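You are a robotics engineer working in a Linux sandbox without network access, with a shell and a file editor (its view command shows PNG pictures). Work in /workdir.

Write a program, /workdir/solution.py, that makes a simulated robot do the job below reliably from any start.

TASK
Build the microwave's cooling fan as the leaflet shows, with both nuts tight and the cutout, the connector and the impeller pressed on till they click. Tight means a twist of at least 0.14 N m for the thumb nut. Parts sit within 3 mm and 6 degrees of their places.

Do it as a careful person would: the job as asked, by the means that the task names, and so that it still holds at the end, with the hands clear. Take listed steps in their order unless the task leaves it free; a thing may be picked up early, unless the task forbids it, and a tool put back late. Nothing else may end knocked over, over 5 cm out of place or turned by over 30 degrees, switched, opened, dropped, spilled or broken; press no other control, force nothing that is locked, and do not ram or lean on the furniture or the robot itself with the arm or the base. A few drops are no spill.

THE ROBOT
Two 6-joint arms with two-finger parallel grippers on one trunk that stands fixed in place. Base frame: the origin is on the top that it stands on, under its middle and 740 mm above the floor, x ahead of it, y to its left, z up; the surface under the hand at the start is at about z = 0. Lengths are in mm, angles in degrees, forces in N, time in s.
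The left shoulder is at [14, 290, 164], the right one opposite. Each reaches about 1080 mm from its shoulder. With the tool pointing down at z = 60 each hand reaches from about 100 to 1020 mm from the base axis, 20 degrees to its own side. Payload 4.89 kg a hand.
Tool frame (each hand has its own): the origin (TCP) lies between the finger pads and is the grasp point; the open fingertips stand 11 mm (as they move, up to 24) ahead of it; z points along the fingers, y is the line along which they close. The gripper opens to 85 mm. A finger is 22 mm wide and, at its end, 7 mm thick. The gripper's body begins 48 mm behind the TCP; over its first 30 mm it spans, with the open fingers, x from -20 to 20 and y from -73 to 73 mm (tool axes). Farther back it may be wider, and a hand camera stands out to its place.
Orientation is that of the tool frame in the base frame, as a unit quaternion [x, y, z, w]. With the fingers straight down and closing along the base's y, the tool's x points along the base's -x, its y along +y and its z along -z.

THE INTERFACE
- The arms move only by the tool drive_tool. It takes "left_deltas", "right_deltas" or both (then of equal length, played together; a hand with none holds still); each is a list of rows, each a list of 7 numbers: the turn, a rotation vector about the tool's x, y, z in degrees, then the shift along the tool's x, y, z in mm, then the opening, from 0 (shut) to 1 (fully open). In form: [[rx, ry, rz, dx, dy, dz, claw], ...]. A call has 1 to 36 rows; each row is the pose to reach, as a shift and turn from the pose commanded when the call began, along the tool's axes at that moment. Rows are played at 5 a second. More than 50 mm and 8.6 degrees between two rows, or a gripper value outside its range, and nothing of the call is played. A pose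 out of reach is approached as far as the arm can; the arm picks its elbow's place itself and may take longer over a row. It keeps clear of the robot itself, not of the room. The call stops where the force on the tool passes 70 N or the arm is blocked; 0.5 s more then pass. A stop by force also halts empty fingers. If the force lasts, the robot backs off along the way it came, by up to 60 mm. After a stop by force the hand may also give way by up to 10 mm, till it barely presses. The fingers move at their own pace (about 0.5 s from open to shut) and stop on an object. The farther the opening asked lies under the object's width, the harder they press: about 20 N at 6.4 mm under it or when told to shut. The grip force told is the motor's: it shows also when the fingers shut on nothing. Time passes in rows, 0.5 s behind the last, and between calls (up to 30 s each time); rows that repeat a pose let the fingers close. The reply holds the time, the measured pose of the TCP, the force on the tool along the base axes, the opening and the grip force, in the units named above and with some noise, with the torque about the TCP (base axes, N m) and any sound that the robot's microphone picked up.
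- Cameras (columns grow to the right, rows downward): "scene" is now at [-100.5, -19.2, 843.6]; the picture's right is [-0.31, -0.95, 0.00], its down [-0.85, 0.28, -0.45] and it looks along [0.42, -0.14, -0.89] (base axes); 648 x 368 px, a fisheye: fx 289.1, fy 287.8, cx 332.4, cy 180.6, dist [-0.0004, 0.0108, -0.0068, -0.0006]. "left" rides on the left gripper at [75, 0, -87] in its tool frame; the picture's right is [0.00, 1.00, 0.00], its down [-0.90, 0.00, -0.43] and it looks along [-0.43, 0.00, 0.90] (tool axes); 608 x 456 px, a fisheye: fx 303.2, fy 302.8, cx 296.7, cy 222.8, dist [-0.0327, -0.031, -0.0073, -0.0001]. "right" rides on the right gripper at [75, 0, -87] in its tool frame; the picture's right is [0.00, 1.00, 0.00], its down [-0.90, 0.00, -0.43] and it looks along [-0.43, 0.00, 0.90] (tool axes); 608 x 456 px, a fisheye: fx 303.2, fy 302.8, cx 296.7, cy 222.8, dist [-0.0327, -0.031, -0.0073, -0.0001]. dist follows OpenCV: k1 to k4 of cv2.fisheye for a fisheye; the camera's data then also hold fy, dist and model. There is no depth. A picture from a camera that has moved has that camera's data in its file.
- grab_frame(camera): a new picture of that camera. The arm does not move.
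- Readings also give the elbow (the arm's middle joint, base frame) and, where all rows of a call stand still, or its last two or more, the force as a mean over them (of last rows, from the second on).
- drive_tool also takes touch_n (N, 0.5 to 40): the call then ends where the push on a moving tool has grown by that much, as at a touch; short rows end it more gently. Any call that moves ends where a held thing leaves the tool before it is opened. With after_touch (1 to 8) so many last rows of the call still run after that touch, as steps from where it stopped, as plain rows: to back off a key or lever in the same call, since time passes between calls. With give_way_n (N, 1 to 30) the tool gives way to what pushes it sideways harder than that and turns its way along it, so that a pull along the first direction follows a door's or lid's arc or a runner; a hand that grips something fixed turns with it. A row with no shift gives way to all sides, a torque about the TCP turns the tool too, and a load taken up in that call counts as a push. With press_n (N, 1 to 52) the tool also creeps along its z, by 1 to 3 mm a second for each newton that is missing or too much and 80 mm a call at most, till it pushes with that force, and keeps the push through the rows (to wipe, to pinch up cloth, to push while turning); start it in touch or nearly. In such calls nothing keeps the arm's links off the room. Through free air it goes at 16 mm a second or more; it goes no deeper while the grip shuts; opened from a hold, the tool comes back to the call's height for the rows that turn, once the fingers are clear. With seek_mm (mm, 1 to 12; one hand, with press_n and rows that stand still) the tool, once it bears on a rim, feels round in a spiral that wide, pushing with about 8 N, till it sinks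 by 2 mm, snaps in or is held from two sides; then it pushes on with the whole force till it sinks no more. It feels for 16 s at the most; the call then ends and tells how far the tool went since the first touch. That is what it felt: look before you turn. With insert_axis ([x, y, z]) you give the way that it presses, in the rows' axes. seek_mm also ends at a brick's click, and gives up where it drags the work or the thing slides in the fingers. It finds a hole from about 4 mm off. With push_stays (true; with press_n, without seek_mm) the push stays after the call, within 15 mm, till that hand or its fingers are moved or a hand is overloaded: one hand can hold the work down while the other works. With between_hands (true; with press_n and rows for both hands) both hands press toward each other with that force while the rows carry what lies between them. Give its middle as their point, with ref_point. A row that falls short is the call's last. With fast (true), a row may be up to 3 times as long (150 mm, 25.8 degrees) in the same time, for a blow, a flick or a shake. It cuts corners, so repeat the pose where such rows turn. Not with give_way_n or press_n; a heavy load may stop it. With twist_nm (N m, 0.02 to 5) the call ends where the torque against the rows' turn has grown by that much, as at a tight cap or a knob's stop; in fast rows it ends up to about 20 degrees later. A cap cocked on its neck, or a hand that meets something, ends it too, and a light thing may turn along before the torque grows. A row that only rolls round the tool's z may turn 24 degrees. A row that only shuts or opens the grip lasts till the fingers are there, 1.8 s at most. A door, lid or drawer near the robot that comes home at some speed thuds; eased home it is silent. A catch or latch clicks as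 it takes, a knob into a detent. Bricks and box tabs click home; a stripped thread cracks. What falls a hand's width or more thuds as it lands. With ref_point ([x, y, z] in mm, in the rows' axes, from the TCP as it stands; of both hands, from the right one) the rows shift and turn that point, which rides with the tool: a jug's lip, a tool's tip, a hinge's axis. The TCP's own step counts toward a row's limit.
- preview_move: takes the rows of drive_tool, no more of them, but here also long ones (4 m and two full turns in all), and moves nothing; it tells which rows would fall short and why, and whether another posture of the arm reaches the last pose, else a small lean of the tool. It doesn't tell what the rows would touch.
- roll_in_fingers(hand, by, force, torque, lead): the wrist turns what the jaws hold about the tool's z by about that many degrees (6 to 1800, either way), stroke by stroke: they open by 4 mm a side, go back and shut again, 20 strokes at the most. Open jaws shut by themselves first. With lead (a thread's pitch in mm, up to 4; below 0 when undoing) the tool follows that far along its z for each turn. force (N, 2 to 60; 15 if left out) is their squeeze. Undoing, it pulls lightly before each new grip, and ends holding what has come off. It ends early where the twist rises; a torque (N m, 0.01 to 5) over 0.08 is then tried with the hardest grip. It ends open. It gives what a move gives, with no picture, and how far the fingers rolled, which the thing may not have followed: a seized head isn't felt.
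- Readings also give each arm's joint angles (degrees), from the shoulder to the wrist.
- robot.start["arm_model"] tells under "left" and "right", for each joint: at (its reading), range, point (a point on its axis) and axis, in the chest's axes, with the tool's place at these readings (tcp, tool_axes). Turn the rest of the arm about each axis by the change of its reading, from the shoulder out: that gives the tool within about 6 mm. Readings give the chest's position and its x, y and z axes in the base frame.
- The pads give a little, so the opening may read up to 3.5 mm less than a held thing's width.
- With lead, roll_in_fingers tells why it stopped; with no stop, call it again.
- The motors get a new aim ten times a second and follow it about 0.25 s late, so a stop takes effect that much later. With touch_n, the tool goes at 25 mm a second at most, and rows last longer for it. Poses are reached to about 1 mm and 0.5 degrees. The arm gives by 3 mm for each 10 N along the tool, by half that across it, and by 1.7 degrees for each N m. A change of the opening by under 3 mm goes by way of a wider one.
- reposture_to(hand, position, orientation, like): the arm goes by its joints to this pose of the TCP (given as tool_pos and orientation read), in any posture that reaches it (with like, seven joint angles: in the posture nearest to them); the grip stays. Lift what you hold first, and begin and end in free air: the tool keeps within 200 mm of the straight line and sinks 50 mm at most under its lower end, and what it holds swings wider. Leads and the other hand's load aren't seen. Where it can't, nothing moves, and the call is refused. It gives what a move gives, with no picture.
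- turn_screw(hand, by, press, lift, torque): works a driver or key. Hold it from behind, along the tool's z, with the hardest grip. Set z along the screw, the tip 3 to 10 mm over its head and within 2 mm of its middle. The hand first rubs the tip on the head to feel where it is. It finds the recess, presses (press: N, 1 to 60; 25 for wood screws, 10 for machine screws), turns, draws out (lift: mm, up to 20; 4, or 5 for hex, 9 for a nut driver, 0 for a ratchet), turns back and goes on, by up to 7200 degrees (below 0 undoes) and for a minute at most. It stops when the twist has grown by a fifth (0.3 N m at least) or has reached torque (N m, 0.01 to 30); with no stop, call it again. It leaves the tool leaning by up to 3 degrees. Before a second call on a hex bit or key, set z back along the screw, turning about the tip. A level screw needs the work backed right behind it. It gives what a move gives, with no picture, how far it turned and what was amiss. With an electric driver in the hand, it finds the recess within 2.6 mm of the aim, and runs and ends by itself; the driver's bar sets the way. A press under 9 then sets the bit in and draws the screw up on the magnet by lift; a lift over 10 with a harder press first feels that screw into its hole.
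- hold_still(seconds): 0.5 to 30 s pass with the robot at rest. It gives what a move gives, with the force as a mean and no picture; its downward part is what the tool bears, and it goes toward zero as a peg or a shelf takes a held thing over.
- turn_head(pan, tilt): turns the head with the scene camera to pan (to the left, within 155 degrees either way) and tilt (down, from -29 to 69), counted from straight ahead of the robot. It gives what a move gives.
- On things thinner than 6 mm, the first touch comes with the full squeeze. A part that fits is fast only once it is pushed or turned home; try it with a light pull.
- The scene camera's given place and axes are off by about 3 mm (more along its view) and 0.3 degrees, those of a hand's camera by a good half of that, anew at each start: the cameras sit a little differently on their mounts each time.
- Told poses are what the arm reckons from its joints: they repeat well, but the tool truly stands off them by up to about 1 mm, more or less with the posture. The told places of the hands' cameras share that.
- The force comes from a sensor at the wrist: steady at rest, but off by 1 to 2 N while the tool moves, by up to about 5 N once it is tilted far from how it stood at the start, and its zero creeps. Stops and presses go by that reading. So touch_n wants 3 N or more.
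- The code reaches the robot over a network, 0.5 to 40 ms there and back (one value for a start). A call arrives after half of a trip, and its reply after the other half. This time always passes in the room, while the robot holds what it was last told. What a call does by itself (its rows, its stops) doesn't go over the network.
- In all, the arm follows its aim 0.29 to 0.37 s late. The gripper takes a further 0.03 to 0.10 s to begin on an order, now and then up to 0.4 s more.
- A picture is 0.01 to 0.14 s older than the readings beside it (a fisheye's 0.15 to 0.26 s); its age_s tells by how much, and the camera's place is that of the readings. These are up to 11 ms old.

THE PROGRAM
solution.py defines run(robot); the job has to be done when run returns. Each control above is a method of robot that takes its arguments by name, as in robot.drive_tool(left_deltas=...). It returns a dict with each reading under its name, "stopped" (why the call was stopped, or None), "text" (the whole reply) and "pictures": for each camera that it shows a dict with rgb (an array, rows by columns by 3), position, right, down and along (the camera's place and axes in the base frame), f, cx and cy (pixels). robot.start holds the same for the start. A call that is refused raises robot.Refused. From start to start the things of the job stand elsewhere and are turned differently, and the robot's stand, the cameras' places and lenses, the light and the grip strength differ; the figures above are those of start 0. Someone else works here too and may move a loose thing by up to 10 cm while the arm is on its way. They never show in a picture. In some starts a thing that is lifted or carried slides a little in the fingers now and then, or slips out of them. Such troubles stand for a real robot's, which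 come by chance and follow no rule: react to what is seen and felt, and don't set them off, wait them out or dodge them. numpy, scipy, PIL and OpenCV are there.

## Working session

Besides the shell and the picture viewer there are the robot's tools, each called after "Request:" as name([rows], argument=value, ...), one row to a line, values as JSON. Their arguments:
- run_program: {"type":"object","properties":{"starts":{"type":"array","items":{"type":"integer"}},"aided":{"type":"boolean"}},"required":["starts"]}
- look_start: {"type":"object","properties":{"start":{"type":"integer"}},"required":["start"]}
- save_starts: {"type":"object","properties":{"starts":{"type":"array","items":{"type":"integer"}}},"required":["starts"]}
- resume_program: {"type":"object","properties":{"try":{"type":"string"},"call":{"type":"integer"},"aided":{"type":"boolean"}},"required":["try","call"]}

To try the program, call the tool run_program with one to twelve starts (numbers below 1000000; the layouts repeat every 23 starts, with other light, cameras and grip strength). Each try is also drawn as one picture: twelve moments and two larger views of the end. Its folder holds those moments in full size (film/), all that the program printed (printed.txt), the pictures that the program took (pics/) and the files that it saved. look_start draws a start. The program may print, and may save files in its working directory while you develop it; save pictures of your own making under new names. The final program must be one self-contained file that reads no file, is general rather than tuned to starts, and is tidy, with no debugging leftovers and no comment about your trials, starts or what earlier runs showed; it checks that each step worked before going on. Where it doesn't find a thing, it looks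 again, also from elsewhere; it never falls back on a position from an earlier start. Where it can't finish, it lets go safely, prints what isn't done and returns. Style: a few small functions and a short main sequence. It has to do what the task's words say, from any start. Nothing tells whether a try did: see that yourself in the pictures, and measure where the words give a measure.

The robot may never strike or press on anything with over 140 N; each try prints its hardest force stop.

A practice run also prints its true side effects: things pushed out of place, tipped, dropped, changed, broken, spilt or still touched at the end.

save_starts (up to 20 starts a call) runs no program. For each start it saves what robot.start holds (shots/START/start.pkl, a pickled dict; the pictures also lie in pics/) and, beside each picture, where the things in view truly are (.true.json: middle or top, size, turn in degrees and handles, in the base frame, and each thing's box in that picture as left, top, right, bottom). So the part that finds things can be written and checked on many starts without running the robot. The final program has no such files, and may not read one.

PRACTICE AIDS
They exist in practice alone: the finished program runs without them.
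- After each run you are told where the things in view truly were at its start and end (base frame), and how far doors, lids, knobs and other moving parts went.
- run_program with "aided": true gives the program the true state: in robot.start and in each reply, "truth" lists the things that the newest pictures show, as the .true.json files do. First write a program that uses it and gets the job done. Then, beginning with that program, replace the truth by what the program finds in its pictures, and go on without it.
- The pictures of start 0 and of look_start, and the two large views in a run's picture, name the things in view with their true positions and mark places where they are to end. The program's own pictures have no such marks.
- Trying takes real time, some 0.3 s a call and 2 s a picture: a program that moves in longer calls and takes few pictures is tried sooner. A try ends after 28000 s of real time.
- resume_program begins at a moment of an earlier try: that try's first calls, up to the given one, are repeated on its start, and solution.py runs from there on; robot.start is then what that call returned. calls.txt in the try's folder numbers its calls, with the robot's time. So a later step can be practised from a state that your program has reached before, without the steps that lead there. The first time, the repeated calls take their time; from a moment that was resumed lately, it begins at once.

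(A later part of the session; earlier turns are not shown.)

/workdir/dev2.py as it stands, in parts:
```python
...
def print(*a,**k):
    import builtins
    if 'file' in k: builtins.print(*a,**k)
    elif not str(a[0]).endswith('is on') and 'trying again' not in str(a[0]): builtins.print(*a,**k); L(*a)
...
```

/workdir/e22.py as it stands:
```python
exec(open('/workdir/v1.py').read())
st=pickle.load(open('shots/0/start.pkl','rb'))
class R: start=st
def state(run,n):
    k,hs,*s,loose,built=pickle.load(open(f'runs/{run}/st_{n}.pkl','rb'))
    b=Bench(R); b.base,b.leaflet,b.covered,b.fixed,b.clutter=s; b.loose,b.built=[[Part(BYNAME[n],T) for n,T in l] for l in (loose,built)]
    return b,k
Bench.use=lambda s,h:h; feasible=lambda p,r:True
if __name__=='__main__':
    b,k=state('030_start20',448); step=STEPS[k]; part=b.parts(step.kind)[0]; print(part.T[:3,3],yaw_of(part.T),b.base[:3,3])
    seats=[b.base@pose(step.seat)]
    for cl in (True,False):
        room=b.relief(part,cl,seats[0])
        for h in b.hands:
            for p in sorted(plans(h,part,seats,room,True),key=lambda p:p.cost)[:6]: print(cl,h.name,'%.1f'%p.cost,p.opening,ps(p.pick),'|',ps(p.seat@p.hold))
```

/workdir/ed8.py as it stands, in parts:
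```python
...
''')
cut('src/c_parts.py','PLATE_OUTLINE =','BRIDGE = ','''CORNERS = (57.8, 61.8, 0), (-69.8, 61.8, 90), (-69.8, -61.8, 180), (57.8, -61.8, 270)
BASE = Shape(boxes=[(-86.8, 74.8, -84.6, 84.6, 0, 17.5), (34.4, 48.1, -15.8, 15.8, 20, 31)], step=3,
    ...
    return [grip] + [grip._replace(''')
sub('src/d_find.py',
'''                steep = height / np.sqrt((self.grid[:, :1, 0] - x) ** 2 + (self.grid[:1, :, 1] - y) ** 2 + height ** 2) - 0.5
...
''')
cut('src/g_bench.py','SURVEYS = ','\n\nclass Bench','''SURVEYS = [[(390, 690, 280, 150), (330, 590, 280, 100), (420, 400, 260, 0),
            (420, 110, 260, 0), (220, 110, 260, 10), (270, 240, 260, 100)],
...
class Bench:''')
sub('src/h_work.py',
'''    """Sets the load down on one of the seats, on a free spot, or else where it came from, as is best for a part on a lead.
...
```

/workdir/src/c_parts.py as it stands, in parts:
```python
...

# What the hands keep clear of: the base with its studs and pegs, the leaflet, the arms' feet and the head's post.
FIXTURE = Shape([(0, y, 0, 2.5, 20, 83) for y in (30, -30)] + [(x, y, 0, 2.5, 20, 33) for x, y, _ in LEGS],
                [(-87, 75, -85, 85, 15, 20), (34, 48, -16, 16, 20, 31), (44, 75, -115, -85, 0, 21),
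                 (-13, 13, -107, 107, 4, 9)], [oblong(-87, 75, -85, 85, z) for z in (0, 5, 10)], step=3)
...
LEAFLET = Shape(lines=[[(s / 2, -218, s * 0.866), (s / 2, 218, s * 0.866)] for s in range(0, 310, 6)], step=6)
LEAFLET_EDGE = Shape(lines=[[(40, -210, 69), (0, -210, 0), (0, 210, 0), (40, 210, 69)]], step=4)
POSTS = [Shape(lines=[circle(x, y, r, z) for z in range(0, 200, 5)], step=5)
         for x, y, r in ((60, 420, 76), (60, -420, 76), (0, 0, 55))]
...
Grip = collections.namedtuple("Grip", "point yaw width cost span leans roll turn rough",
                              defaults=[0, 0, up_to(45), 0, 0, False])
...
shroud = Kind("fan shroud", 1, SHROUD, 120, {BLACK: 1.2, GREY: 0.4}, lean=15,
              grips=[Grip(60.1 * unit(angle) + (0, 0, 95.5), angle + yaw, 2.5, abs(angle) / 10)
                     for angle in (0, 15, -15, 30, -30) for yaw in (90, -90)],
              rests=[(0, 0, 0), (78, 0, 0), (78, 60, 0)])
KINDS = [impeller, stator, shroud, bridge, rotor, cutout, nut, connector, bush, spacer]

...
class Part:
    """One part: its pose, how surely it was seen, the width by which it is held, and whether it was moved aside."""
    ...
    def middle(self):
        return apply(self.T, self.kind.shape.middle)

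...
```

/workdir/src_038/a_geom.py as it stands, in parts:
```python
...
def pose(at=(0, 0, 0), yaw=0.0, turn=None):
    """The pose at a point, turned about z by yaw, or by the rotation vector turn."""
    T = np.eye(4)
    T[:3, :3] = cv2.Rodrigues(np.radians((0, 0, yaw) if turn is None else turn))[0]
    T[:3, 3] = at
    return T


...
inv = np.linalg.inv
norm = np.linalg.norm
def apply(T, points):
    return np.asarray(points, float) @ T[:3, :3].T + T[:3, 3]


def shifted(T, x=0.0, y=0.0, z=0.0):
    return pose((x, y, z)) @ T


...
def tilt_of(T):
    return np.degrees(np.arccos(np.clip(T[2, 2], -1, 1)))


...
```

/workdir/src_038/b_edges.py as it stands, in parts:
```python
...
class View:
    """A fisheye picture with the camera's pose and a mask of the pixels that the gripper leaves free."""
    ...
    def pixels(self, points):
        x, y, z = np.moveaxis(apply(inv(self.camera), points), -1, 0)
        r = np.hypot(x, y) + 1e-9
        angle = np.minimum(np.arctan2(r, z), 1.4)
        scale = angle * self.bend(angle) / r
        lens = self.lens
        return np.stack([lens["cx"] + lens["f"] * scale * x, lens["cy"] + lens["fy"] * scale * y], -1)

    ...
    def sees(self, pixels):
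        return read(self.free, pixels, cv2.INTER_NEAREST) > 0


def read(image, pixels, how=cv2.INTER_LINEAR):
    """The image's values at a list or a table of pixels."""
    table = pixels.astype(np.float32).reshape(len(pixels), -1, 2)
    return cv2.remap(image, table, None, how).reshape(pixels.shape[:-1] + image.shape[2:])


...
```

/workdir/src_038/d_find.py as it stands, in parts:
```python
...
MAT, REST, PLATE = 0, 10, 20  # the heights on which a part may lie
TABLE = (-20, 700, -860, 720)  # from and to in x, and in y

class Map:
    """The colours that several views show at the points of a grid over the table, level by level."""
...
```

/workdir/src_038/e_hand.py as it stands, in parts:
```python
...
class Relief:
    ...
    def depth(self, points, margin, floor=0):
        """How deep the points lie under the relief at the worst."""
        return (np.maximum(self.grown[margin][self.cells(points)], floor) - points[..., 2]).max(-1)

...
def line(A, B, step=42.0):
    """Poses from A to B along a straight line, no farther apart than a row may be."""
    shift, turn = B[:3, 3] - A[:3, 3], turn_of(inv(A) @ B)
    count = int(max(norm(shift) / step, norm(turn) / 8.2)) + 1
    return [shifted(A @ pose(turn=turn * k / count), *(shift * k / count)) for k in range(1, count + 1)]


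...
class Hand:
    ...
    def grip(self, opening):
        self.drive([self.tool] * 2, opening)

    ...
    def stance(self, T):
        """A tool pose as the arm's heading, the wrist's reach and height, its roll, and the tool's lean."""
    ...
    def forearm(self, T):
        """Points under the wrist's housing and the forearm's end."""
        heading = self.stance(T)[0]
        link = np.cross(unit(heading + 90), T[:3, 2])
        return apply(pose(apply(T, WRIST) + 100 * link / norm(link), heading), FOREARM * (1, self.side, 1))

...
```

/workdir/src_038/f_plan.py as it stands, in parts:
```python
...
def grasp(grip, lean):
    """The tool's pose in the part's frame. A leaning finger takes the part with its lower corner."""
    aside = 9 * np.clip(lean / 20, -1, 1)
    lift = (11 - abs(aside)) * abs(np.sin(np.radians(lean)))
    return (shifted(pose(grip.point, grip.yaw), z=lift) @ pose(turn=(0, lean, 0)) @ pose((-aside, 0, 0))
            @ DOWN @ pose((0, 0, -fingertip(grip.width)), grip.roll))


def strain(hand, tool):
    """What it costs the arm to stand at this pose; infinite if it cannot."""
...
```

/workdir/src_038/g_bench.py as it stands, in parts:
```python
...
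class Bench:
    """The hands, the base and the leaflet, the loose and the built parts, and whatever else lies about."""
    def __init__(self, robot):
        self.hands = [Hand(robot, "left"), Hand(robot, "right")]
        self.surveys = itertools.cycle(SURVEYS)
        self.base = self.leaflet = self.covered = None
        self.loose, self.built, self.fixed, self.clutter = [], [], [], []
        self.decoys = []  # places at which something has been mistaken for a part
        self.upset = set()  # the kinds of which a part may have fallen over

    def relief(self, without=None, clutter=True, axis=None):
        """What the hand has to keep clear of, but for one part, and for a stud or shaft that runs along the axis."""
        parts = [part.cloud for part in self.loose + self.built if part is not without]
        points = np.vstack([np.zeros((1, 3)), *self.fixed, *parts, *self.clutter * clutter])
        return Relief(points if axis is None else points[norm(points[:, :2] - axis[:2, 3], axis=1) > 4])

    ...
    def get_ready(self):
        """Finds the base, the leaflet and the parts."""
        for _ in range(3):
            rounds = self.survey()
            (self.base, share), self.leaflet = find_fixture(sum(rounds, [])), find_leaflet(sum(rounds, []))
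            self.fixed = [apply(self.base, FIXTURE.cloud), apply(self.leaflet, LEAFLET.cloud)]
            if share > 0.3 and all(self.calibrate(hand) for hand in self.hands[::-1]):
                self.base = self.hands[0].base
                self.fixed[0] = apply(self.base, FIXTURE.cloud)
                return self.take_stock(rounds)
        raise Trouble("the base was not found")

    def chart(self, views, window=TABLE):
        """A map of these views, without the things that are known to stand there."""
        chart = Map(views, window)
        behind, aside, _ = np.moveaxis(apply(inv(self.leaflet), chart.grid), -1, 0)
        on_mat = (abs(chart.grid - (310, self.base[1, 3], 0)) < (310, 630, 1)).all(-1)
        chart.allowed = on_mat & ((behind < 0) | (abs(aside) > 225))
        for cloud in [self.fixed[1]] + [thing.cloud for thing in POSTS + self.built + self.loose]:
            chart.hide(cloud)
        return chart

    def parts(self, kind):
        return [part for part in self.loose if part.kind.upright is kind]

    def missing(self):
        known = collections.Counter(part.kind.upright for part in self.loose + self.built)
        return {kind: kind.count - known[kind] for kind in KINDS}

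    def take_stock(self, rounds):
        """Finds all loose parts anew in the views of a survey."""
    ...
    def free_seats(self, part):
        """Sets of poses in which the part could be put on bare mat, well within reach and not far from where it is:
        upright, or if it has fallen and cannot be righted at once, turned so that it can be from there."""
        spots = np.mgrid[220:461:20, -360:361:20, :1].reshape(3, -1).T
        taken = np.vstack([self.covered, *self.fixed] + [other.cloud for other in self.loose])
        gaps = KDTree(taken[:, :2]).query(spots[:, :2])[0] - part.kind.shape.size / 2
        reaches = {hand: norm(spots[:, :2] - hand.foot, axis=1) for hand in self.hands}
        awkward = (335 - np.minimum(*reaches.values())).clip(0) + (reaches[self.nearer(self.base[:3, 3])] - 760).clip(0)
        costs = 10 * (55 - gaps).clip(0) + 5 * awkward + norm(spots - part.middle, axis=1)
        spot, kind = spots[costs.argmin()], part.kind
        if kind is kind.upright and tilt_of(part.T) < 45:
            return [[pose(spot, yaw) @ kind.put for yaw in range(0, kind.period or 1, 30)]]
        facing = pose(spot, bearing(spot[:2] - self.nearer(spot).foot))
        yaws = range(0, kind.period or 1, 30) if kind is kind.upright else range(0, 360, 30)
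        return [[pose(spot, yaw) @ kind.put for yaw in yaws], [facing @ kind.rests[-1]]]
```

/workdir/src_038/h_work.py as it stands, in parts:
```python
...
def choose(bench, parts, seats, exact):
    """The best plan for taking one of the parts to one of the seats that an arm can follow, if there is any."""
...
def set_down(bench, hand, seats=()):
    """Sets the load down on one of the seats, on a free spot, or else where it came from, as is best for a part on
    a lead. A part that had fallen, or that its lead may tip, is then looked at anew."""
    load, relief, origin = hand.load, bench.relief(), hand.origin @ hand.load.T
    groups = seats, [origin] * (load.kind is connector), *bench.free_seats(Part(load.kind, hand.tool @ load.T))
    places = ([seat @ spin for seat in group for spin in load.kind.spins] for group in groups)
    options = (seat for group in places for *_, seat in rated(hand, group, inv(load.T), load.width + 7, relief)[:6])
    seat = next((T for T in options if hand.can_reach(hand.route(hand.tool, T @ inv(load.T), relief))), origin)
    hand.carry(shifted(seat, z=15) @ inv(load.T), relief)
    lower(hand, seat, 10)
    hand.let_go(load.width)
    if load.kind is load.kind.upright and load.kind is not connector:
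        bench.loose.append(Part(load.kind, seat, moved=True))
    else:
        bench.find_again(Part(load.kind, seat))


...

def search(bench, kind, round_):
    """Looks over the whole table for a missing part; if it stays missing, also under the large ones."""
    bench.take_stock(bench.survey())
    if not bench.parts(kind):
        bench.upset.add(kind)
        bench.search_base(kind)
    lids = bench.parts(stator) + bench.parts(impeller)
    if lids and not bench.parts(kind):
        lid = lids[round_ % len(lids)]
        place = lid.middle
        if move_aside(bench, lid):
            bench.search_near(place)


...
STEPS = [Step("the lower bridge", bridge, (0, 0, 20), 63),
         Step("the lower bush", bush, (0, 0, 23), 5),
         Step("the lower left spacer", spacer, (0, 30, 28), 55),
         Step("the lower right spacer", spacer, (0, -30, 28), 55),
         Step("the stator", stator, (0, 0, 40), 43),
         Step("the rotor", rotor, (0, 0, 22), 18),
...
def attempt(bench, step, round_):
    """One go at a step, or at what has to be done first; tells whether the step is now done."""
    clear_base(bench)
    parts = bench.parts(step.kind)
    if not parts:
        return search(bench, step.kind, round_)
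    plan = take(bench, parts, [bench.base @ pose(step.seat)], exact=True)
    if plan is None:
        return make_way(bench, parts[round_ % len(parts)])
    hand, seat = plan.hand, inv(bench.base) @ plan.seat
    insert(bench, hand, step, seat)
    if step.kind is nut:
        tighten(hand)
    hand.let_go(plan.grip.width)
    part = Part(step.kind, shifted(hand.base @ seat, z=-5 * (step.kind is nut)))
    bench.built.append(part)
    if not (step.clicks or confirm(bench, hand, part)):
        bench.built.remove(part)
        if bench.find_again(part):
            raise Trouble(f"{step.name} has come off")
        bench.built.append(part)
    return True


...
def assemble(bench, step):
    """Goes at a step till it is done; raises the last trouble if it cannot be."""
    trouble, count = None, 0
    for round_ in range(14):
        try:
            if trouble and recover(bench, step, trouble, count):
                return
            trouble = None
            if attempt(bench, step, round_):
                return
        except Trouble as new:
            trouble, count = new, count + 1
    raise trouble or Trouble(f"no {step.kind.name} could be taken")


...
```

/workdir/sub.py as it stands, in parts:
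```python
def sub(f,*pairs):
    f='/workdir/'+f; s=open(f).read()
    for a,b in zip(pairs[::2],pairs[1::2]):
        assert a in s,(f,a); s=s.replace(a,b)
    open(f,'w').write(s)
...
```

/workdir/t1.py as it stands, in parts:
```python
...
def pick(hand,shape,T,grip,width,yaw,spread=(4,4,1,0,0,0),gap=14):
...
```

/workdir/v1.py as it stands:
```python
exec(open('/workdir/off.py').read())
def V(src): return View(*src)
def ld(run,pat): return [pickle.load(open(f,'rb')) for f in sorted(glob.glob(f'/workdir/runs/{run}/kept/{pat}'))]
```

```bash
cd /workdir && cat off.py | head -20; cat > e42.py <<'E'
exec(open('/workdir/v1.py').read())
import json
cv2.setNumThreads(1)
def pics(run):
    R='/workdir/runs/'+run
    calls=[int(l.split()[0]) for l in open(R+'/calls.txt') if 'grab_frame' in l]
    fs=sorted([f for f in glob.glob(R+'/pics/*.png') if not os.path.basename(f).startswith('000')],key=lambda f:int(os.path.basename(f).split('_')[0]))
    return dict(zip(calls[-len(fs):],fs))
CAM=np.eye(4); CAM[:3,:3]=np.array([[0,1,0],[-.9026,0,-.4305],[-.4305,0,.9026]]).T; CAM[:3,3]=(75,0,-87)
def load(f,mount=np.eye(4),opening=85):
    p=json.load(open(f[:-3]+'json')); p['rgb']=cv2.imread(f)[...,::-1]
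    v=View(p); return View(p,mount,v.told@inv(CAM),opening)
if __name__=='__main__':
    ims=[]
    for s in (161,163,165,171,173,177):
        vs=[load(f) for f in list(pics(f'039_start{s}').values())[:12]]
        x,y=np.mgrid[900:-200:-4,950:-950:-4]; g=np.dstack([x,y,0*x]); best=np.full(x.shape,-1.); im=np.zeros(x.shape+(3,),np.float32)
        for v in vs:
            px=v.pixels(g); d=v.camera[:3,3]-g; w=v.sees(px)*d[...,2]/norm(d,axis=2); m=w>best; im[m]=read(v.image,px)[m]; best[m]=w[m]
        im=np.ascontiguousarray(im[...,::-1].clip(0,255).astype(np.uint8))
        for X in (0,620,700,760): cv2.line(im,(0,(900-X)//4),(40,(900-X)//4),(0,0,255)); cv2.line(im,(430,(900-X)//4),(475,(900-X)//4),(0,0,255))
        for Y in (-860,-600,0,600,720): cv2.line(im,((950-Y)//4,0),((950-Y)//4,25),(255,0,0))
        ims.append(im)
    cv2.imwrite('v/w.png',np.vstack([np.hstack(ims[i:i+3]) for i in (0,3)]))
E
python3 e42.py 2>&1 | head
```

```text
import pickle,glob,sys,time
exec(''.join(open(f).read() for f in sorted(glob.glob('/workdir/src/[a-y]_*.py'))))
exec(open('/workdir/dev.py').read())
import cv
def load(s):
    log,truth=pickle.load(open(f'/workdir/sv/{s}.pkl','rb'))
    return [View(p,tool=t,opening=o) for _,p,t,o in log],truth
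```

View /workdir/v/w.png

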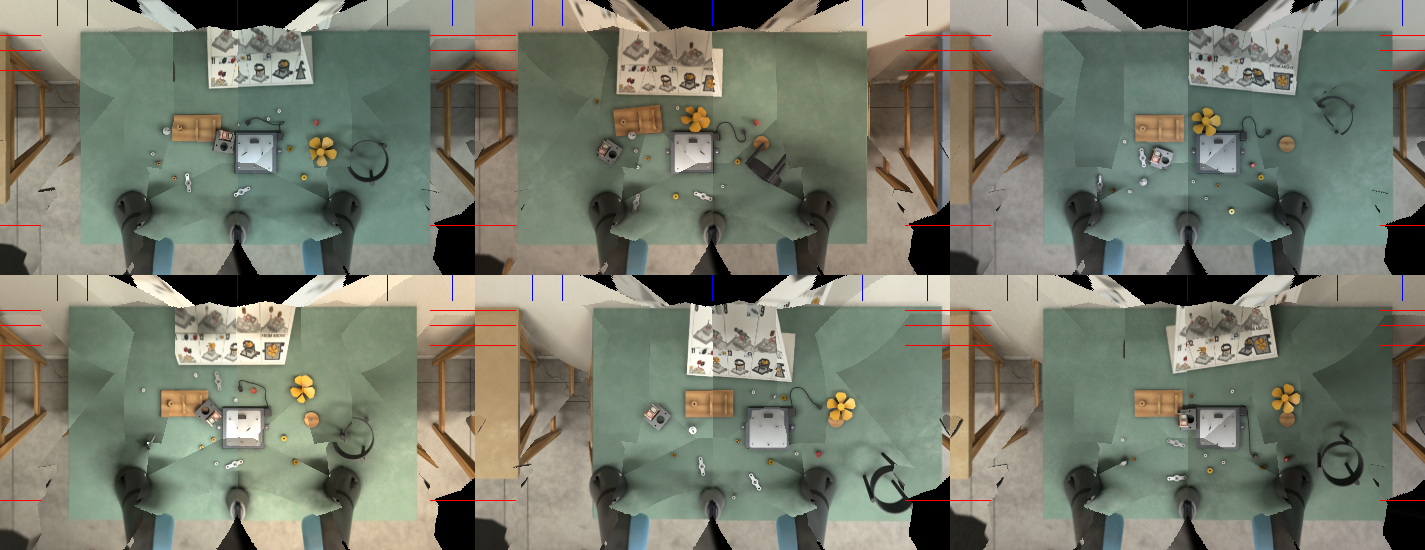

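```bash
cd /workdir && cp -r src src_039 && python3 - <<'E'
from sub import *
sub('src/c_parts.py',
'''                     for angle in (0, 15, -15, 30, -30) for yaw in (90, -90)],
              rests=[(0, 0, 0), (78, 0, 0), (78, 60, 0)])''',
'''                     for angle in (0, 15, -15, 30, -30) for yaw in (90, -90)]
              + [Grip((-53, 0, 40), 0, 13, leans=[-120, -128, -136], roll=roll, rough=True) for roll in (0, 180)],
              rests=[(0, 0, 0), (180, 0, 0), (78, 60, 0), (78, 0, 0)])''',
'''# What the hands keep clear of: the base with its studs and pegs, the leaflet, the arms' feet and the head's post.''',
'''# What the hands keep clear of: the base with its fittings, the leaflet, the wall, the arms' feet and the head's post.''',
'''POSTS = [''','''WALL = np.mgrid[480:520, -700:701:4, 600:601].reshape(3, -1).T  # as it stands from the base
POSTS = [''')
sub('src/d_find.py','TABLE = (-20, 700, -860, 720)','TABLE = (-20, 780, -860, 720)')
sub('src/g_bench.py',
'''            self.fixed = [apply(self.base, FIXTURE.cloud), apply(self.leaflet, LEAFLET.cloud)]''',
'''            self.fixed = [apply(self.base, FIXTURE.cloud), apply(self.leaflet, LEAFLET.cloud), WALL + self.base[:3, 3]]''',
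'''        """A map of these views, without the things that are known to stand there."""
        chart = Map(views, window)''','''        """A map of these views, without the things that are known to stand there. After a fall it reaches farther."""
        chart, half = Map(views, window), 375 if self.upset else 310''',
'''(abs(chart.grid - (310, self.base[1, 3], 0)) < (310, 630, 1))''','''(abs(chart.grid - (half, self.base[1, 3], 0)) < (half, 630, 1))''',
'''        self.upset = set()  # the kinds of which a part may have fallen over
''','''        self.upset = set()  # the kinds of which a part may have fallen over
        self.searches = collections.Counter()  # how often the whole table has been searched for each kind
''')
sub('src/h_work.py',
'''Part(load.kind, seat, moved=True)''','''Part(load.kind, seat, moved=tilt_of(seat) < 45)''',
'''def search(bench, kind, round_):''','''def search(bench, kind):''',
'''under the large ones."""
''','''under the large ones."""
    bench.searches[kind] += 1
''',
'''lids[round_ % len(lids)]''','''lids[bench.searches[kind] % len(lids)]''',
'''search(bench, step.kind, round_)''','''search(bench, step.kind)''',
'''            trouble = None
            if attempt(bench, step, round_):
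                return
''','''            trouble = None
            if bench.searches[step.kind] > 5 and not bench.parts(step.kind):
                break
            if attempt(bench, step, round_):
                return
''')
E
grep -n "covered\|clutter" src/*.py | head -20
cat > e43.py <<'E'
exec(open('/workdir/e42.py').read().split("if __name__")[0])
st=pickle.load(open('shots/0/start.pkl','rb'))
class R: start=st
def ready(run):
    P=pics(run); fs=list(P.values()); b=Bench(R)
    rounds=[[load(f) for f in fs[:6]],[load(f) for f in fs[6:12]]]
    b.survey=lambda:rounds
    b.round_base=lambda h:[load(f) for f in (fs[12:16] if h.name=='right' else fs[16:20])]
    b.get_ready(); return b,P
if __name__=='__main__':
  for s in sys.argv[1:]:
    t0=time.time(); b,P=ready(f'039_start{s}')
    print(s,'%.0fs'%(time.time()-t0),b.base[:3,3].round(),' '.join(f'{p.kind.name.split()[-1]}({p.middle[0]:.0f},{p.middle[1]:.0f},t{tilt_of(p.T):.0f}|{p.score:.2f})' for p in b.loose),'MISSING',[k.name for k,n in b.missing().items() if n],flush=True)
    if s=='163':
        b.loose=[]; b.built=[Part(x.kind,shifted(b.base@pose(x.seat),z=-5*(x.kind is nut))) for x in STEPS[:15]]
        pp=lambda parts:[(p.kind.name,p.T) for p in parts]
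        pickle.dump((15,[(h.mount,h.base) for h in b.hands],b.base,b.leaflet,b.covered,b.fixed,b.clutter,pp(b.loose),pp(b.built)),open('runs/039_start163/st_547.pkl','wb'))
        b.upset.add(shroud); fs=[f for c,f in P.items() if c>557]; t0=time.time()
        b.take_stock([[load(f) for f in fs[:6]],[load(f) for f in fs[6:12]]])
        print('after','%.0fs'%(time.time()-t0),[(p.middle.round(),tilt_of(p.T),p.score) for p in b.loose],flush=True)
        Bench.use=lambda s,h:h; feasible=lambda p,r:True
        for k in range(3):
            part=b.loose[0]
            if choose(b,[part],[b.base@pose((0,0,20))],True): print('exact'); break
            for g,seats in enumerate(b.free_seats(part)):
                p=choose(b,[part],seats,False)
                if p: print(g,p.hand.name,'%.1f'%p.cost,p.grip.width,p.pick[:3,3].round(),p.hand.stance(p.pick).round(),(p.seat@p.hold)[:3,3].round(),p.hand.stance(p.seat@p.hold).round(),tilt_of(p.seat)); part.T=p.seat; break
E
(timeout 280 python3 e43.py 163 2>&1 | head -20) & (timeout 280 python3 e43.py 161 173 2>&1 | head -20); wait
```

```text
src/g_bench.py:20:        self.base = self.leaflet = self.covered = None
src/g_bench.py:21:        self.loose, self.built, self.fixed, self.clutter = [], [], [], []
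src/g_bench.py:26:    def relief(self, without=None, clutter=True, axis=None):
src/g_bench.py:29:        points = np.vstack([np.zeros((1, 3)), *self.fixed, *parts, *self.clutter * clutter])
src/g_bench.py:109:        self.covered = chart.patches(THING, 0)
src/g_bench.py:111:        self.clutter = [chart.patches(THING, 5), chart.patches(WOOD, 11)]
src/g_bench.py:149:        taken = np.vstack([self.covered, *self.fixed] + [other.cloud for other in self.loose])
src/h_work.py:7:    for clutter in (True, False):
src/h_work.py:8:        options = [plan for part in parts for room in [bench.relief(part, clutter, seats[0])]
163 52s [295.  81.   0.] impeller(422,71,t17|1.44) stator(302,426,t9|1.47) shroud(250,-220,t78|1.44) bridge(115,39,t0|1.53) bridge(88,303,t0|1.30) rotor(355,331,t0|1.33) bush(269,259,t0|1.60) spacer(465,140,t0|1.60) nut(114,146,t0|1.57) nut(256,-102,t0|1.56) spacer(157,-41,t0|1.56) spacer(297,310,t0|1.55) bush(497,460,t0|1.55) spacer(235,294,t0|1.53) connector(374,-123,t0|1.51) cutout(411,-173,t0|1.47) MISSING []
after 9s [(array([ 689., -338.,   54.]), np.float64(179.65079417482562), np.float64(1.4552804827690125))]
161 118s [295. -69.  -0.] impeller(303,-341,t0|1.59) stator(349,58,t18|1.47) shroud(281,-518,t0|1.38) bridge(135,-16,t0|1.54) bridge(170,199,t0|1.45) rotor(375,298,t0|1.42) spacer(455,-163,t0|1.64) bush(250,321,t0|1.62) spacer(424,-122,t0|1.60) spacer(287,344,t0|1.59) nut(195,-260,t0|1.59) nut(304,-207,t0|1.57) bush(188,253,t0|1.56) spacer(402,-2,t0|1.55) cutout(410,-316,t0|1.52) connector(409,-42,t0|1.49) MISSING []
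173 90s [ 294. -219.   -0.] impeller(374,-515,t0|1.62) stator(341,232,t10|1.50) shroud(123,-669,t1|1.17) bridge(77,-166,t0|1.52) bridge(137,46,t0|1.46) rotor(287,84,t0|1.43) spacer(432,-159,t0|1.63) spacer(192,-331,t0|1.59) nut(410,-285,t0|1.59) cutout(192,-427,t0|1.56) spacer(413,-243,t0|1.56) bush(237,-100,t0|1.55) nut(155,-225,t0|1.54) bush(182,157,t0|1.53) spacer(23,-89,t0|1.48) connector(374,-423,t0|1.45) MISSING []
```

```bash
cd /workdir && cat > e44.py <<'E'
exec(open('/workdir/e22.py').read().split("if __name__")[0])
cv2.setNumThreads(1)
b,k=state('039_start163',547)
T=pose((689,-338,0),float(sys.argv[1]))@shroud.rests[1]; part=Part(shroud,T); b.loose=[p for p in [part]]
seats=b.free_seats(part)[1]; print(seats[0].round(1))
room=b.relief(part,True,seats[0])
for h in b.hands:
  for g in shroud.grips[-2:]:
    for lean in g.leans:
        hold=grasp(g,lean)
        o=f'{h.name} roll {g.roll} lean {lean}: '
        for nm,Ts in (('pick',[T@s for s in shroud.spins]),('put',[seats[0]@s for s in shroud.spins][:1])):
            for P in Ts:
                t=P@hold; o+=f' | {nm} {strain(h,t):.0f} room {room.room([t],26)[0]} fa {room.depth(h.forearm(t),14):.0f} r{h.stance(t)[1]:.0f},{h.stance(t)[3]:.0f}'
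        print(o)
E
python3 e44.py 25 | head -30; python3 - <<'E'
exec(open('/workdir/off.py').read())
E
```

```text
[[   0.2   -0.2    1.   410.1]
 [   0.     1.     0.2 -350. ]
 [  -1.     0.     0.2   43.9]
 [   0.     0.     0.     1. ]]
left roll 0 lean -120:  | pick inf room 0 fa 388 r1086,54 | pick inf room 8 fa 380 r1200,-41 | pick inf room 8 fa 41 r699,-169 | put inf room 8 fa -230 r814,77
left roll 0 lean -128:  | pick inf room 0 fa 368 r1076,54 | pick inf room 8 fa 356 r1183,-42 | pick inf room 8 fa 17 r717,-170 | put inf room 8 fa -202 r813,79
left roll 0 lean -136:  | pick inf room 0 fa 351 r1065,55 | pick inf room 8 fa 339 r1164,-43 | pick inf room 8 fa -6 r740,-170 | put inf room 8 fa -170 r813,81
left roll 180 lean -120:  | pick inf room 0 fa 388 r1086,-126 | pick inf room 8 fa 380 r1200,139 | pick 17 room 8 fa 41 r699,11 | put inf room 8 fa -230 r814,-103
left roll 180 lean -128:  | pick inf room 0 fa 368 r1076,-126 | pick inf room 8 fa 356 r1183,138 | pick 16 room 8 fa 17 r717,10 | put inf room 8 fa -202 r813,-101
left roll 180 lean -136:  | pick inf room 0 fa 351 r1065,-125 | pick inf room 8 fa 339 r1164,137 | pick 15 room 8 fa -6 r740,10 | put inf room 8 fa -170 r813,-99
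right roll 0 lean -120:  | pick inf room 0 fa 374 r903,20 | pick 16 room 8 fa -187 r624,-64 | pick 13 room 8 fa -61 r445,130 | put inf room 8 fa -196 r169,38
right roll 0 lean -128:  | pick inf room 0 fa 351 r884,21 | pick 14 room 8 fa -205 r619,-66 | pick 12 room 8 fa -105 r453,131 | put inf room 8 fa -163 r133,45
right roll 0 lean -136:  | pick inf room 0 fa 332 r860,22 | pick 13 room 8 fa -221 r615,-68 | pick 10 room 8 fa -142 r464,134 | put inf room 8 fa -132 r98,54
right roll 180 lean -120:  | pick inf room 0 fa 374 r903,-160 | pick 17 room 8 fa -187 r624,116 | pick 13 room 8 fa -61 r445,-50 | put inf room 8 fa -196 r169,-142
right roll 180 lean -128:  | pick inf room 0 fa 351 r884,-159 | pick 15 room 8 fa -205 r619,114 | pick 11 room 8 fa -105 r453,-49 | put inf room 8 fa -163 r133,-135
right roll 180 lean -136:  | pick inf room 0 fa 332 r860,-158 | pick 13 room 8 fa -221 r615,112 | pick 10 room 8 fa -142 r464,-46 | put inf room 8 fa -132 r98,-126
```

```bash
cd /workdir && python3 - <<'E'
from sub import *
sub('src/g_bench.py',
'''        return [[pose(spot, yaw) @ kind.put for yaw in yaws], [facing @ kind.rests[-1]]]
''','''        lain = [[facing @ pose(yaw=turn) @ kind.rests[-1] for turn in turns] for turns in ([0], [90, -90, 60, -60])]
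        return [[pose(spot, yaw) @ kind.put for yaw in yaws], *lain]
''')
E
cat > e45.py <<'E'
exec(open('/workdir/e22.py').read().split("if __name__")[0])
cv2.setNumThreads(1)
b,k=state('039_start163',547)
for at in ((689,-338),(450,-250),(250,-250),(300,300),(140,60),(300,-520)):
  for yaw in (5,45,85):
    part=Part(shroud,pose((*at,0),yaw)@shroud.rests[1]); b.loose=[part]; o=f'{at} {yaw}: '
    for k in range(4):
        if choose(b,[part],[b.base@pose((0,0,20))],True): o+='exact'; break
        for g,seats in enumerate(b.free_seats(part)):
            p=choose(b,[part],seats,False)
            if p: o+=f'g{g}{p.hand.name[0]} c{p.cost:.0f} w{p.grip.width} r{p.hand.stance(p.pick)[1]:.0f}>{p.hand.stance(p.seat@p.hold)[1]:.0f} t{tilt_of(p.seat):.0f} | '; part.T=p.seat; break
        else: o+='NONE'; break
    print(o,flush=True)
E
timeout 300 python3 e45.py | head -30
```

```text
(689, -338) 5: g2r c28 w13 r547>444 t78 | exact
(689, -338) 45: g2r c26 w13 r377>444 t78 | exact
(689, -338) 85: g2r c27 w13 r363>444 t78 | exact
(450, -250) 5: g1r c26 w13 r445>291 t78 | g0r c31 w2.5 r704>298 t0 | exact
(450, -250) 45: g1r c26 w13 r449>261 t78 | g0r c31 w2.5 r704>298 t0 | exact
(450, -250) 85: g1r c28 w13 r587>261 t78 | g0r c31 w2.5 r704>298 t0 | exact
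(250, -250) 5: g2r c26 w13 r455>329 t78 | exact
(250, -250) 45: g2r c26 w13 r253>327 t78 | exact
(250, -250) 85: g2r c25 w13 r405>327 t78 | exact
(300, 300) 5: g2l c29 w13 r475>611 t78 | exact
(300, 300) 45: g2l c29 w13 r394>611 t78 | exact
(300, 300) 85: g2l c29 w13 r494>611 t78 | exact
(140, 60) 5: g2r c28 w13 r223>455 t78 | exact
(140, 60) 45: g2r c26 w13 r249>455 t78 | exact
(140, 60) 85: g2r c27 w13 r378>444 t78 | exact
(300, -520) 5: g2r c26 w13 r356>431 t78 | exact
(300, -520) 45: g2r c26 w13 r433>329 t78 | exact
(300, -520) 85: g2r c26 w13 r282>444 t78 | exact
```

```bash
cd /workdir && for f in runs/0[23]*/log.txt; do awk -v f=$f '/TROUBLE a (impeller|stator|fan shroud|bearing bridge) has slipped/{k=$5" "$6; p=1; next} p&&/ near /{sub(/.*TRUTH/,""); print substr(f,6,13), k, $0; p=0}' $f; done | cut -c1-150 | sort -k2,3 | head -70; cat e40.py | head -80
```

```text
023_start3/lo bearing bridge  [('bearing bridge', [113.0, 284.0, 4.0], 0), ('bearing bridge', [173.0, 199.0, 4.0], 0)]
027_start11/l bearing bridge  [('bearing bridge', [164.0, 39.0, 4.0], 180)]
029_start45/l bearing bridge  []
030_start24/l bearing bridge  []
030_start28/l bearing bridge  [([323.0, -112.0, 34.0], 16)]
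032_start94/l bearing bridge  []
035_start109/ bearing bridge  [([263.0, -105.0, 32.0], 64), ([295.0, -120.0, 24.0], 0)]
036_start132/ bearing bridge  []
038_start136/ bearing bridge  [([295.0, -20.0, 24.0], 0), ([304.0, 58.0, 30.0], 90)]
038_start149/ bearing bridge  [([230.0, -27.0, 27.0], 134)]
038_start157/ bearing bridge  []
030_start28/l fan shroud  []
035_start110/ fan shroud  []
038_start117/ fan shroud  []
027_start11/l impeller has  [('impeller', [429.0, 317.0, 20.0], 0)]
036_start131/ impeller has  []
038_start117/ impeller has  []
038_start149/ impeller has  [([392.0, -228.0, 37.0], 39)]
030_start68/l stator has  []
035_start107/ stator has  []
038_start116/ stator has  []
exec(open('/workdir/e39.py').read().split("if __name__=='__main__':\n  for a")[0])
SIG=eval(os.environ.get('SIG','(4,2.5,1.5)')); WE=float(os.environ.get('WE',1.5))
def outlines(shape, poses, eye):
    """Edge points and tangents at many poses"""
    M=poses[:,:3,:3].transpose(0,2,1); P=shape.few@M+poses[:,None,:3,3]; D=shape.fewt@M
    if len(shape.ax):
        C=shape.ax[:,:3]@M+poses[:,None,:3,3]; A=np.broadcast_to(poses[:,None,:3,2],C.shape); S=np.cross(A,C-eye); S*=shape.ax[:,3:]/norm(S,axis=2,keepdims=True)
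        P=np.hstack([P,C+S]); D=np.hstack([D,A])
    return P,D
def tumbled(kind, chart, earlier, solid):
    shape, chance = kind.shape, np.random.default_rng(0)
    step=len(shape.points)//60+1; shape.few,shape.fewt=shape.points[::step],shape.tangents[::step]
    shape.ax=np.array([(x,y,z,s*r) for x,y,_,r,z0,z1 in shape.tubes for z in np.arange(z0+step*shape.step/4,z1,step*shape.step/2) for s in (1,-1)])
    grid = np.stack([chart.grid + (0, 0, z) for z in np.arange(0, 130, CELL)], 2)
    changed = seen = 0; grains=[]
    for view, mask, old in zip(chart.views, chart.masks, earlier):
        pixels = view.pixels(grid); ch=(changes(view, old) * mask).astype(np.float32)
        changed, seen = changed + read(ch, pixels), seen + read(mask, pixels)
        grains.append((view.grain*cv2.dilate(ch,np.ones((5,5)))[...,None]).astype(np.float32))
    volume = np.pad(changed / np.maximum(seen, 2), 1)
    def cells(points): return tuple(np.moveaxis((np.rint((points - grid[0, 0, 0]) / CELL) + 1).astype(int).clip(0, np.array(volume.shape) - 1), -1, 0))
    blocked = np.zeros(volume.shape); blocked[cells(solid)] = 1; blocked[..., 0] = 1
    inside = marks(shape.cloud)[0]
    full = volume - blocked
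    def merit(poses,G=None):
        m=full[cells(placed(poses,inside))].mean(1)
        if G:
            for view,g in zip(chart.views,G):
                P,D=outlines(shape,poses,view.camera[:3,3]); px=view.pixels(P); al=view.pixels(P+.1*D)-px; al/=norm(al,axis=2,keepdims=True)+1e-9
                m=m-WE*(read(g,px)*doubled(al)).sum(2).mean(1)
        return m
    def P4(turns,places):
        T=np.tile(np.eye(4),(len(places),1,1)); T[:,:3,:3]=turns.as_matrix(); T[:,:3,3]=places-turns.apply(shape.middle); return T
    odds = volume[1:-1, 1:-1, 1:-1].ravel() ** 4
    N = 30000
    turns = Rotation.random(N, chance)
    places = chance.choice(grid.reshape(-1, 3), N, p=odds / odds.sum()) - turns.apply(chance.choice(inside, N)-shape.middle)
    keep = merit(P4(turns, places)).argsort()[-3000:]; turns, places = turns[keep], places[keep]
    for sig,cnt,its in zip(SIG,(500,150,60),(12,40,40)):
        G=[cv2.GaussianBlur(g,(0,0),sig) for g in grains]; merits = merit(P4(turns, places),G)
        for _ in range(its):
            sc=chance.uniform(.1,1,(len(places),1))*sig/4
            t, p = Rotation.from_rotvec(chance.normal(0, 0.3*sc, places.shape)) * turns, places + chance.normal(0, 3*sc, places.shape)
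            m = merit(P4(t, p),G); b = m > merits
            turns[b], places[b], merits[b] = t[b], p[b], m[b]
        keep=merits.argsort()[::-1][:cnt]; turns, places, merits = turns[keep], places[keep], merits[keep]
    return list(zip(merits,P4(turns,places)))
if __name__=='__main__':
  for a in sys.argv[1:]:
    b,kind,views,earlier,ts=prep(a); t0=time.time()
    chart=b.chart(views,window_round(b.base[:3,3],170))
    g=np.mgrid[-84:73:2,-82:83:2,0:17:2].reshape(3,-1).T
    G=tumbled(kind,chart,earlier,apply(b.base,g)); t1=time.time()
    covers=[(p.kind.shape,p.T) for p in b.built+b.loose if p.kind.large]
    res=[]
    for m,T in G[:int(os.environ.get('NF',25))]:
        T2,sh=fit(kind.shape,T,views,(4,4,4,12,12,12),(6,4,3,2,1.5,1.5),covers,pivot=pose(kind.shape.middle)); res.append((sh,m,Part(kind,T2)))
    res.sort(key=lambda r:-r[0]); out=[]
    for sh,m,p in res:
        if all(norm(p.middle-q.middle)>20 for *_,q in out): out.append((sh,m,p))
    print(a,kind.name.split()[-1],'TRUE',[(t['centre'],t['tilt']) for t in ts],'|',' '.join(f'{sh:.2f}/{m:.2f} {middle_of(p).round()} t{tilt_of(p.T):.0f};' for sh,m,p in out[:3]).replace('. ',' ').replace('  ',' '),'%.0f+%.0fs'%(t1-t0,time.time()-t1),flush=True)
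```

```bash
cd /workdir && cat e37.py e38.py e39.py r40.sh | head -170; cat dev4.py | head -50; cat inject.txt | head
```

```text
exec(open('/workdir/v1.py').read())
def case(run,n):
    srcs,name,B,Lf,built,loose,tr=pickle.load(open(f'runs/{run}/kept/{n:04d}_onbase.pkl','rb'))
    cals=[s for c in ld(run,'*_cal.pkl') for s in c[0]]
    olds=[min(cals,key=lambda c:norm(c[2]-s[2])+norm(np.array(c[0]['position'])-s[0]['position'])+1000*abs(c[0]['f']-s[0]['f'])) for s in srcs]
    return srcs,olds,name,B,Lf,built,loose,tr
if __name__=='__main__':
    rows=[]
    for a in sys.argv[1:]:
        run,n=a.split('/'); srcs,olds,name,B,Lf,built,loose,tr=case(run,int(n))
        print(a,name,[(o[2]-s[2])[:3,3].round(1) for o,s in zip(olds,srcs)])
        rows.append(np.hstack([cv2.resize(s[0]['rgb'][20:400,90:520],None,fx=.75,fy=.75) for s in srcs]))
    cv2.imwrite('v/w.png',np.vstack(rows)[:,:,::-1])
exec(open('/workdir/e37.py').read().split("if __name__")[0])
cv2.setNumThreads(1)
def changes(view, old):
    pixels = np.stack(np.mgrid[:view.free.shape[0], :view.free.shape[1]][::-1], -1)
    eye, rays = view.camera[:3, 3], view.rays(pixels)
    before = read(old.image, old.pixels(eye + rays * (15 - eye[2]) / np.minimum(rays[..., 2:], -0.1)))
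    change = np.log(view.image + 8) - np.log(before + 8)
    change -= np.median(change[view.free > 0], 0)
    return ramp(norm(change, axis=2), 0.15, 0.3) * view.colours[..., THING] / 255
if __name__=='__main__':
    rows=[]
    for a in sys.argv[1:]:
        run,n=a.split('/'); srcs,olds,name,B,Lf,built,loose,tr=case(run,int(n))
        ims=[]
        for s,o in zip(srcs,olds):
            v=V(s); old=View(o[0],s[1],o[2],o[3]); c=changes(v,old)
            ims.append(cv2.resize(((v.image*.45)+c[...,None]*(140,0,140)).clip(0,255).astype(np.uint8)[20:400,90:520],None,fx=.75,fy=.75))
        rows.append(np.hstack(ims))
    cv2.imwrite('v/w.png',np.vstack(rows)[:,:,::-1])
exec(open('/workdir/e38.py').read().split("if __name__=='__main__':\n    rows")[0])
st=pickle.load(open('shots/0/start.pkl','rb'))
class R: start=st
def tumbled(kind, chart, earlier, solid):
    shape, chance = kind.shape, np.random.default_rng(0)
    grid = np.stack([chart.grid + (0, 0, z) for z in np.arange(0, 130, CELL)], 2)
    changed = seen = 0
    for view, mask, old in zip(chart.views, chart.masks, earlier):
        pixels = view.pixels(grid)
        changed, seen = changed + read(changes(view, old) * mask, pixels), seen + read(mask, pixels)
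    volume = np.pad(changed / np.maximum(seen, 2), 1)
    def cells(points): return tuple(np.moveaxis((np.rint((points - grid[0, 0, 0]) / CELL) + 1).astype(int).clip(0, np.array(volume.shape) - 1), -1, 0))
    blocked = np.zeros(volume.shape); blocked[cells(solid)] = 1; blocked[..., 0] = 1
    inside = marks(shape.cloud)[0] - shape.middle
    around = shape.cloud[chance.integers(len(shape.cloud), size=600)] + Rotation.random(600, chance).apply((7, 0, 0))
    around = spread_out(around[KDTree(shape.cloud).query(around)[0] > 4.5], 48) - shape.middle
    full = volume - blocked
    def merit(turns, places):
        M = turns.as_matrix().transpose(0, 2, 1)
        return full[cells(inside @ M + places[:, None])].mean(1) - W * volume[cells(around @ M + places[:, None])].mean(1)
    odds = volume[1:-1, 1:-1, 1:-1].ravel() ** 6
    N = 30000
    turns = Rotation.random(N, chance)
    places = chance.choice(grid.reshape(-1, 3), N, p=odds / odds.sum()) - np.einsum('nij,nj->ni', turns.as_matrix(), chance.choice(inside, N))
    keep = merit(turns, places).argsort()[-600:]
    turns, places = turns[keep], places[keep]; merits = merit(turns, places)
    for scale in np.geomspace(1, 0.2, 80):
        t, p = Rotation.from_rotvec(chance.normal(0, 0.25 * scale, places.shape)) * turns, places + chance.normal(0, 3 * scale, places.shape)
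        m = merit(t, p); b = m > merits
        turns[b], places[b], merits[b] = t[b], p[b], m[b]
    return [(merits[k], pose(places[k], turn=turns[k].as_rotvec(degrees=True)) @ pose(-shape.middle)) for k in merits.argsort()[::-1]]
W=float(os.environ.get('W',.7))
def prep(a):
    run,n=a.split('/'); srcs,olds,name,B,Lf,built,loose,tr=case(run,int(n))
    b=Bench(R); b.base,b.leaflet=B,Lf; b.fixed=[apply(B,FIXTURE.cloud),apply(Lf,LEAFLET.cloud)]
    b.built,b.loose=[[Part(BYNAME[n],T) for n,T in l] for l in (built,loose)]
    views=[V(s) for s in srcs]; earlier=[View(o[0],s[1],o[2],o[3]) for s,o in zip(srcs,olds)]
    ts=[t for t in tr if t['name']==name and norm(np.array(t['centre'][:2])-B[:2,3])<190 and all(norm(middle_of(p)-t['centre'])>6 for p in b.built+b.loose if p.kind.name==name)]
    return b,BYNAME[name],views,earlier,ts
if __name__=='__main__':
  for a in sys.argv[1:]:
    b,kind,views,earlier,ts=prep(a); t0=time.time()
    chart=b.chart(views,window_round(b.base[:3,3],170))
    g=np.mgrid[-84:73:2,-82:83:2,0:17:2].reshape(3,-1).T
    G=tumbled(kind,chart,earlier,apply(b.base,g)); t1=time.time()
    covers=[(p.kind.shape,p.T) for p in b.built+b.loose if p.kind.large]
    res=[];tried=[]
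    for m,T in G:
        c=apply(T,kind.shape.middle)
        if sum(norm(c-x)<20 for x in tried)>=15 or len(tried)>=60: continue
        tried.append(c)
        T2,sh=fit(kind.shape,T,views,(4,4,4,12,12,12),(9,6,4,3,2,1.5,1.5),covers,pivot=pose(kind.shape.middle)); res.append((sh,m,Part(kind,T2)))
    res.sort(key=lambda r:-r[0]); out=[]
    for sh,m,p in res:
        if all(norm(p.middle-q.middle)>20 for *_,q in out): out.append((sh,m,p))
    print(a,kind.name.split()[-1],'TRUE',[(t['centre'],t['tilt']) for t in ts],'|',' '.join(f'{sh:.2f}/{m:.2f} {middle_of(p).round()} t{tilt_of(p.T):.0f};' for sh,m,p in out[:3]).replace('. ',' ').replace('  ',' '),'%.0f+%.0fs'%(t1-t0,time.time()-t1),flush=True)
(OMP_NUM_THREADS=1 timeout 550 python3 ${P:-e40.py} 038_start149/121 038_start149/847 038_start136/352 038_start123/339 038_start143/151 038_start119/174 036_start131/176 > o1.txt 2>&1 & OMP_NUM_THREADS=1 timeout 550 python3 ${P:-e40.py} 035_start107/601 035_start109/298 035_start114/315 030_start28/103 030_start28/309 030_start35/232 030_start68/370 > o2.txt 2>&1; wait); cut -c1-230 o1.txt o2.txt | sed 's/\.0//g; s/_start/_/' | head -40; date
# ---- drops parts on purpose, while moving
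_start=int(re.search(r'start(\d+)',os.getcwd()).group(1)) if 'start' in os.getcwd() else 0
_inject=eval(open('/workdir/inject.txt').read()).get(_start,{})
_ins=insert; LIMIT=1800
def insert(bench,hand,step,seat):
    f=_inject.pop(STEPS.index(step),None)
    if f is not None:
        relief=bench.relief(); goal=hand.above(shifted(hand.base@seat,z=step.entry+12)@inv(hand.load.T),relief)
        r=hand.route(hand.tool,goal,relief)[:36]; k=max(1,round(f*len(r)))
        rows=hand.rows(r[:k+2]); rows[k:,6]=min(hand.load.width+12,85)/85
        hand.note(hand.robot.drive_tool(**{hand.name+'_deltas':rows.tolist()}))
        L('INJECT',f,k,len(r),p3(hand.tool@hand.load.T)); hand.move(shifted(hand.tool,*(12*hand.up(hand.tool))),opening=min(hand.load.width+12,85)); hand.drive([hand.tool]*2,0); hand.check_load()
    return _ins(bench,hand,step,seat)
{116: {4: 0.22, 12: 0.51, 13: 0.21}, 117: {2: 0.43, 9: 0.21, 10: 0.15}, 141: {10: 0.24, 12: 0.25}, 119: {1: 0.59, 6: 0.54, 9: 0.28}, 143: {2: 0.58, 6: 0.39, 15: 0.46}, 123: {1: 0.24, 3: 0.57, 5: 0.46}, 149: {0: 0.58, 7: 0.55, 14: 0.28}, 157: {0: 0.31, 5: 0.22, 13: 0.22}, 135: {7: 0.18, 11: 0.42}, 136: {3: 0.15, 8: 0.46, 9: 0.3}}
```

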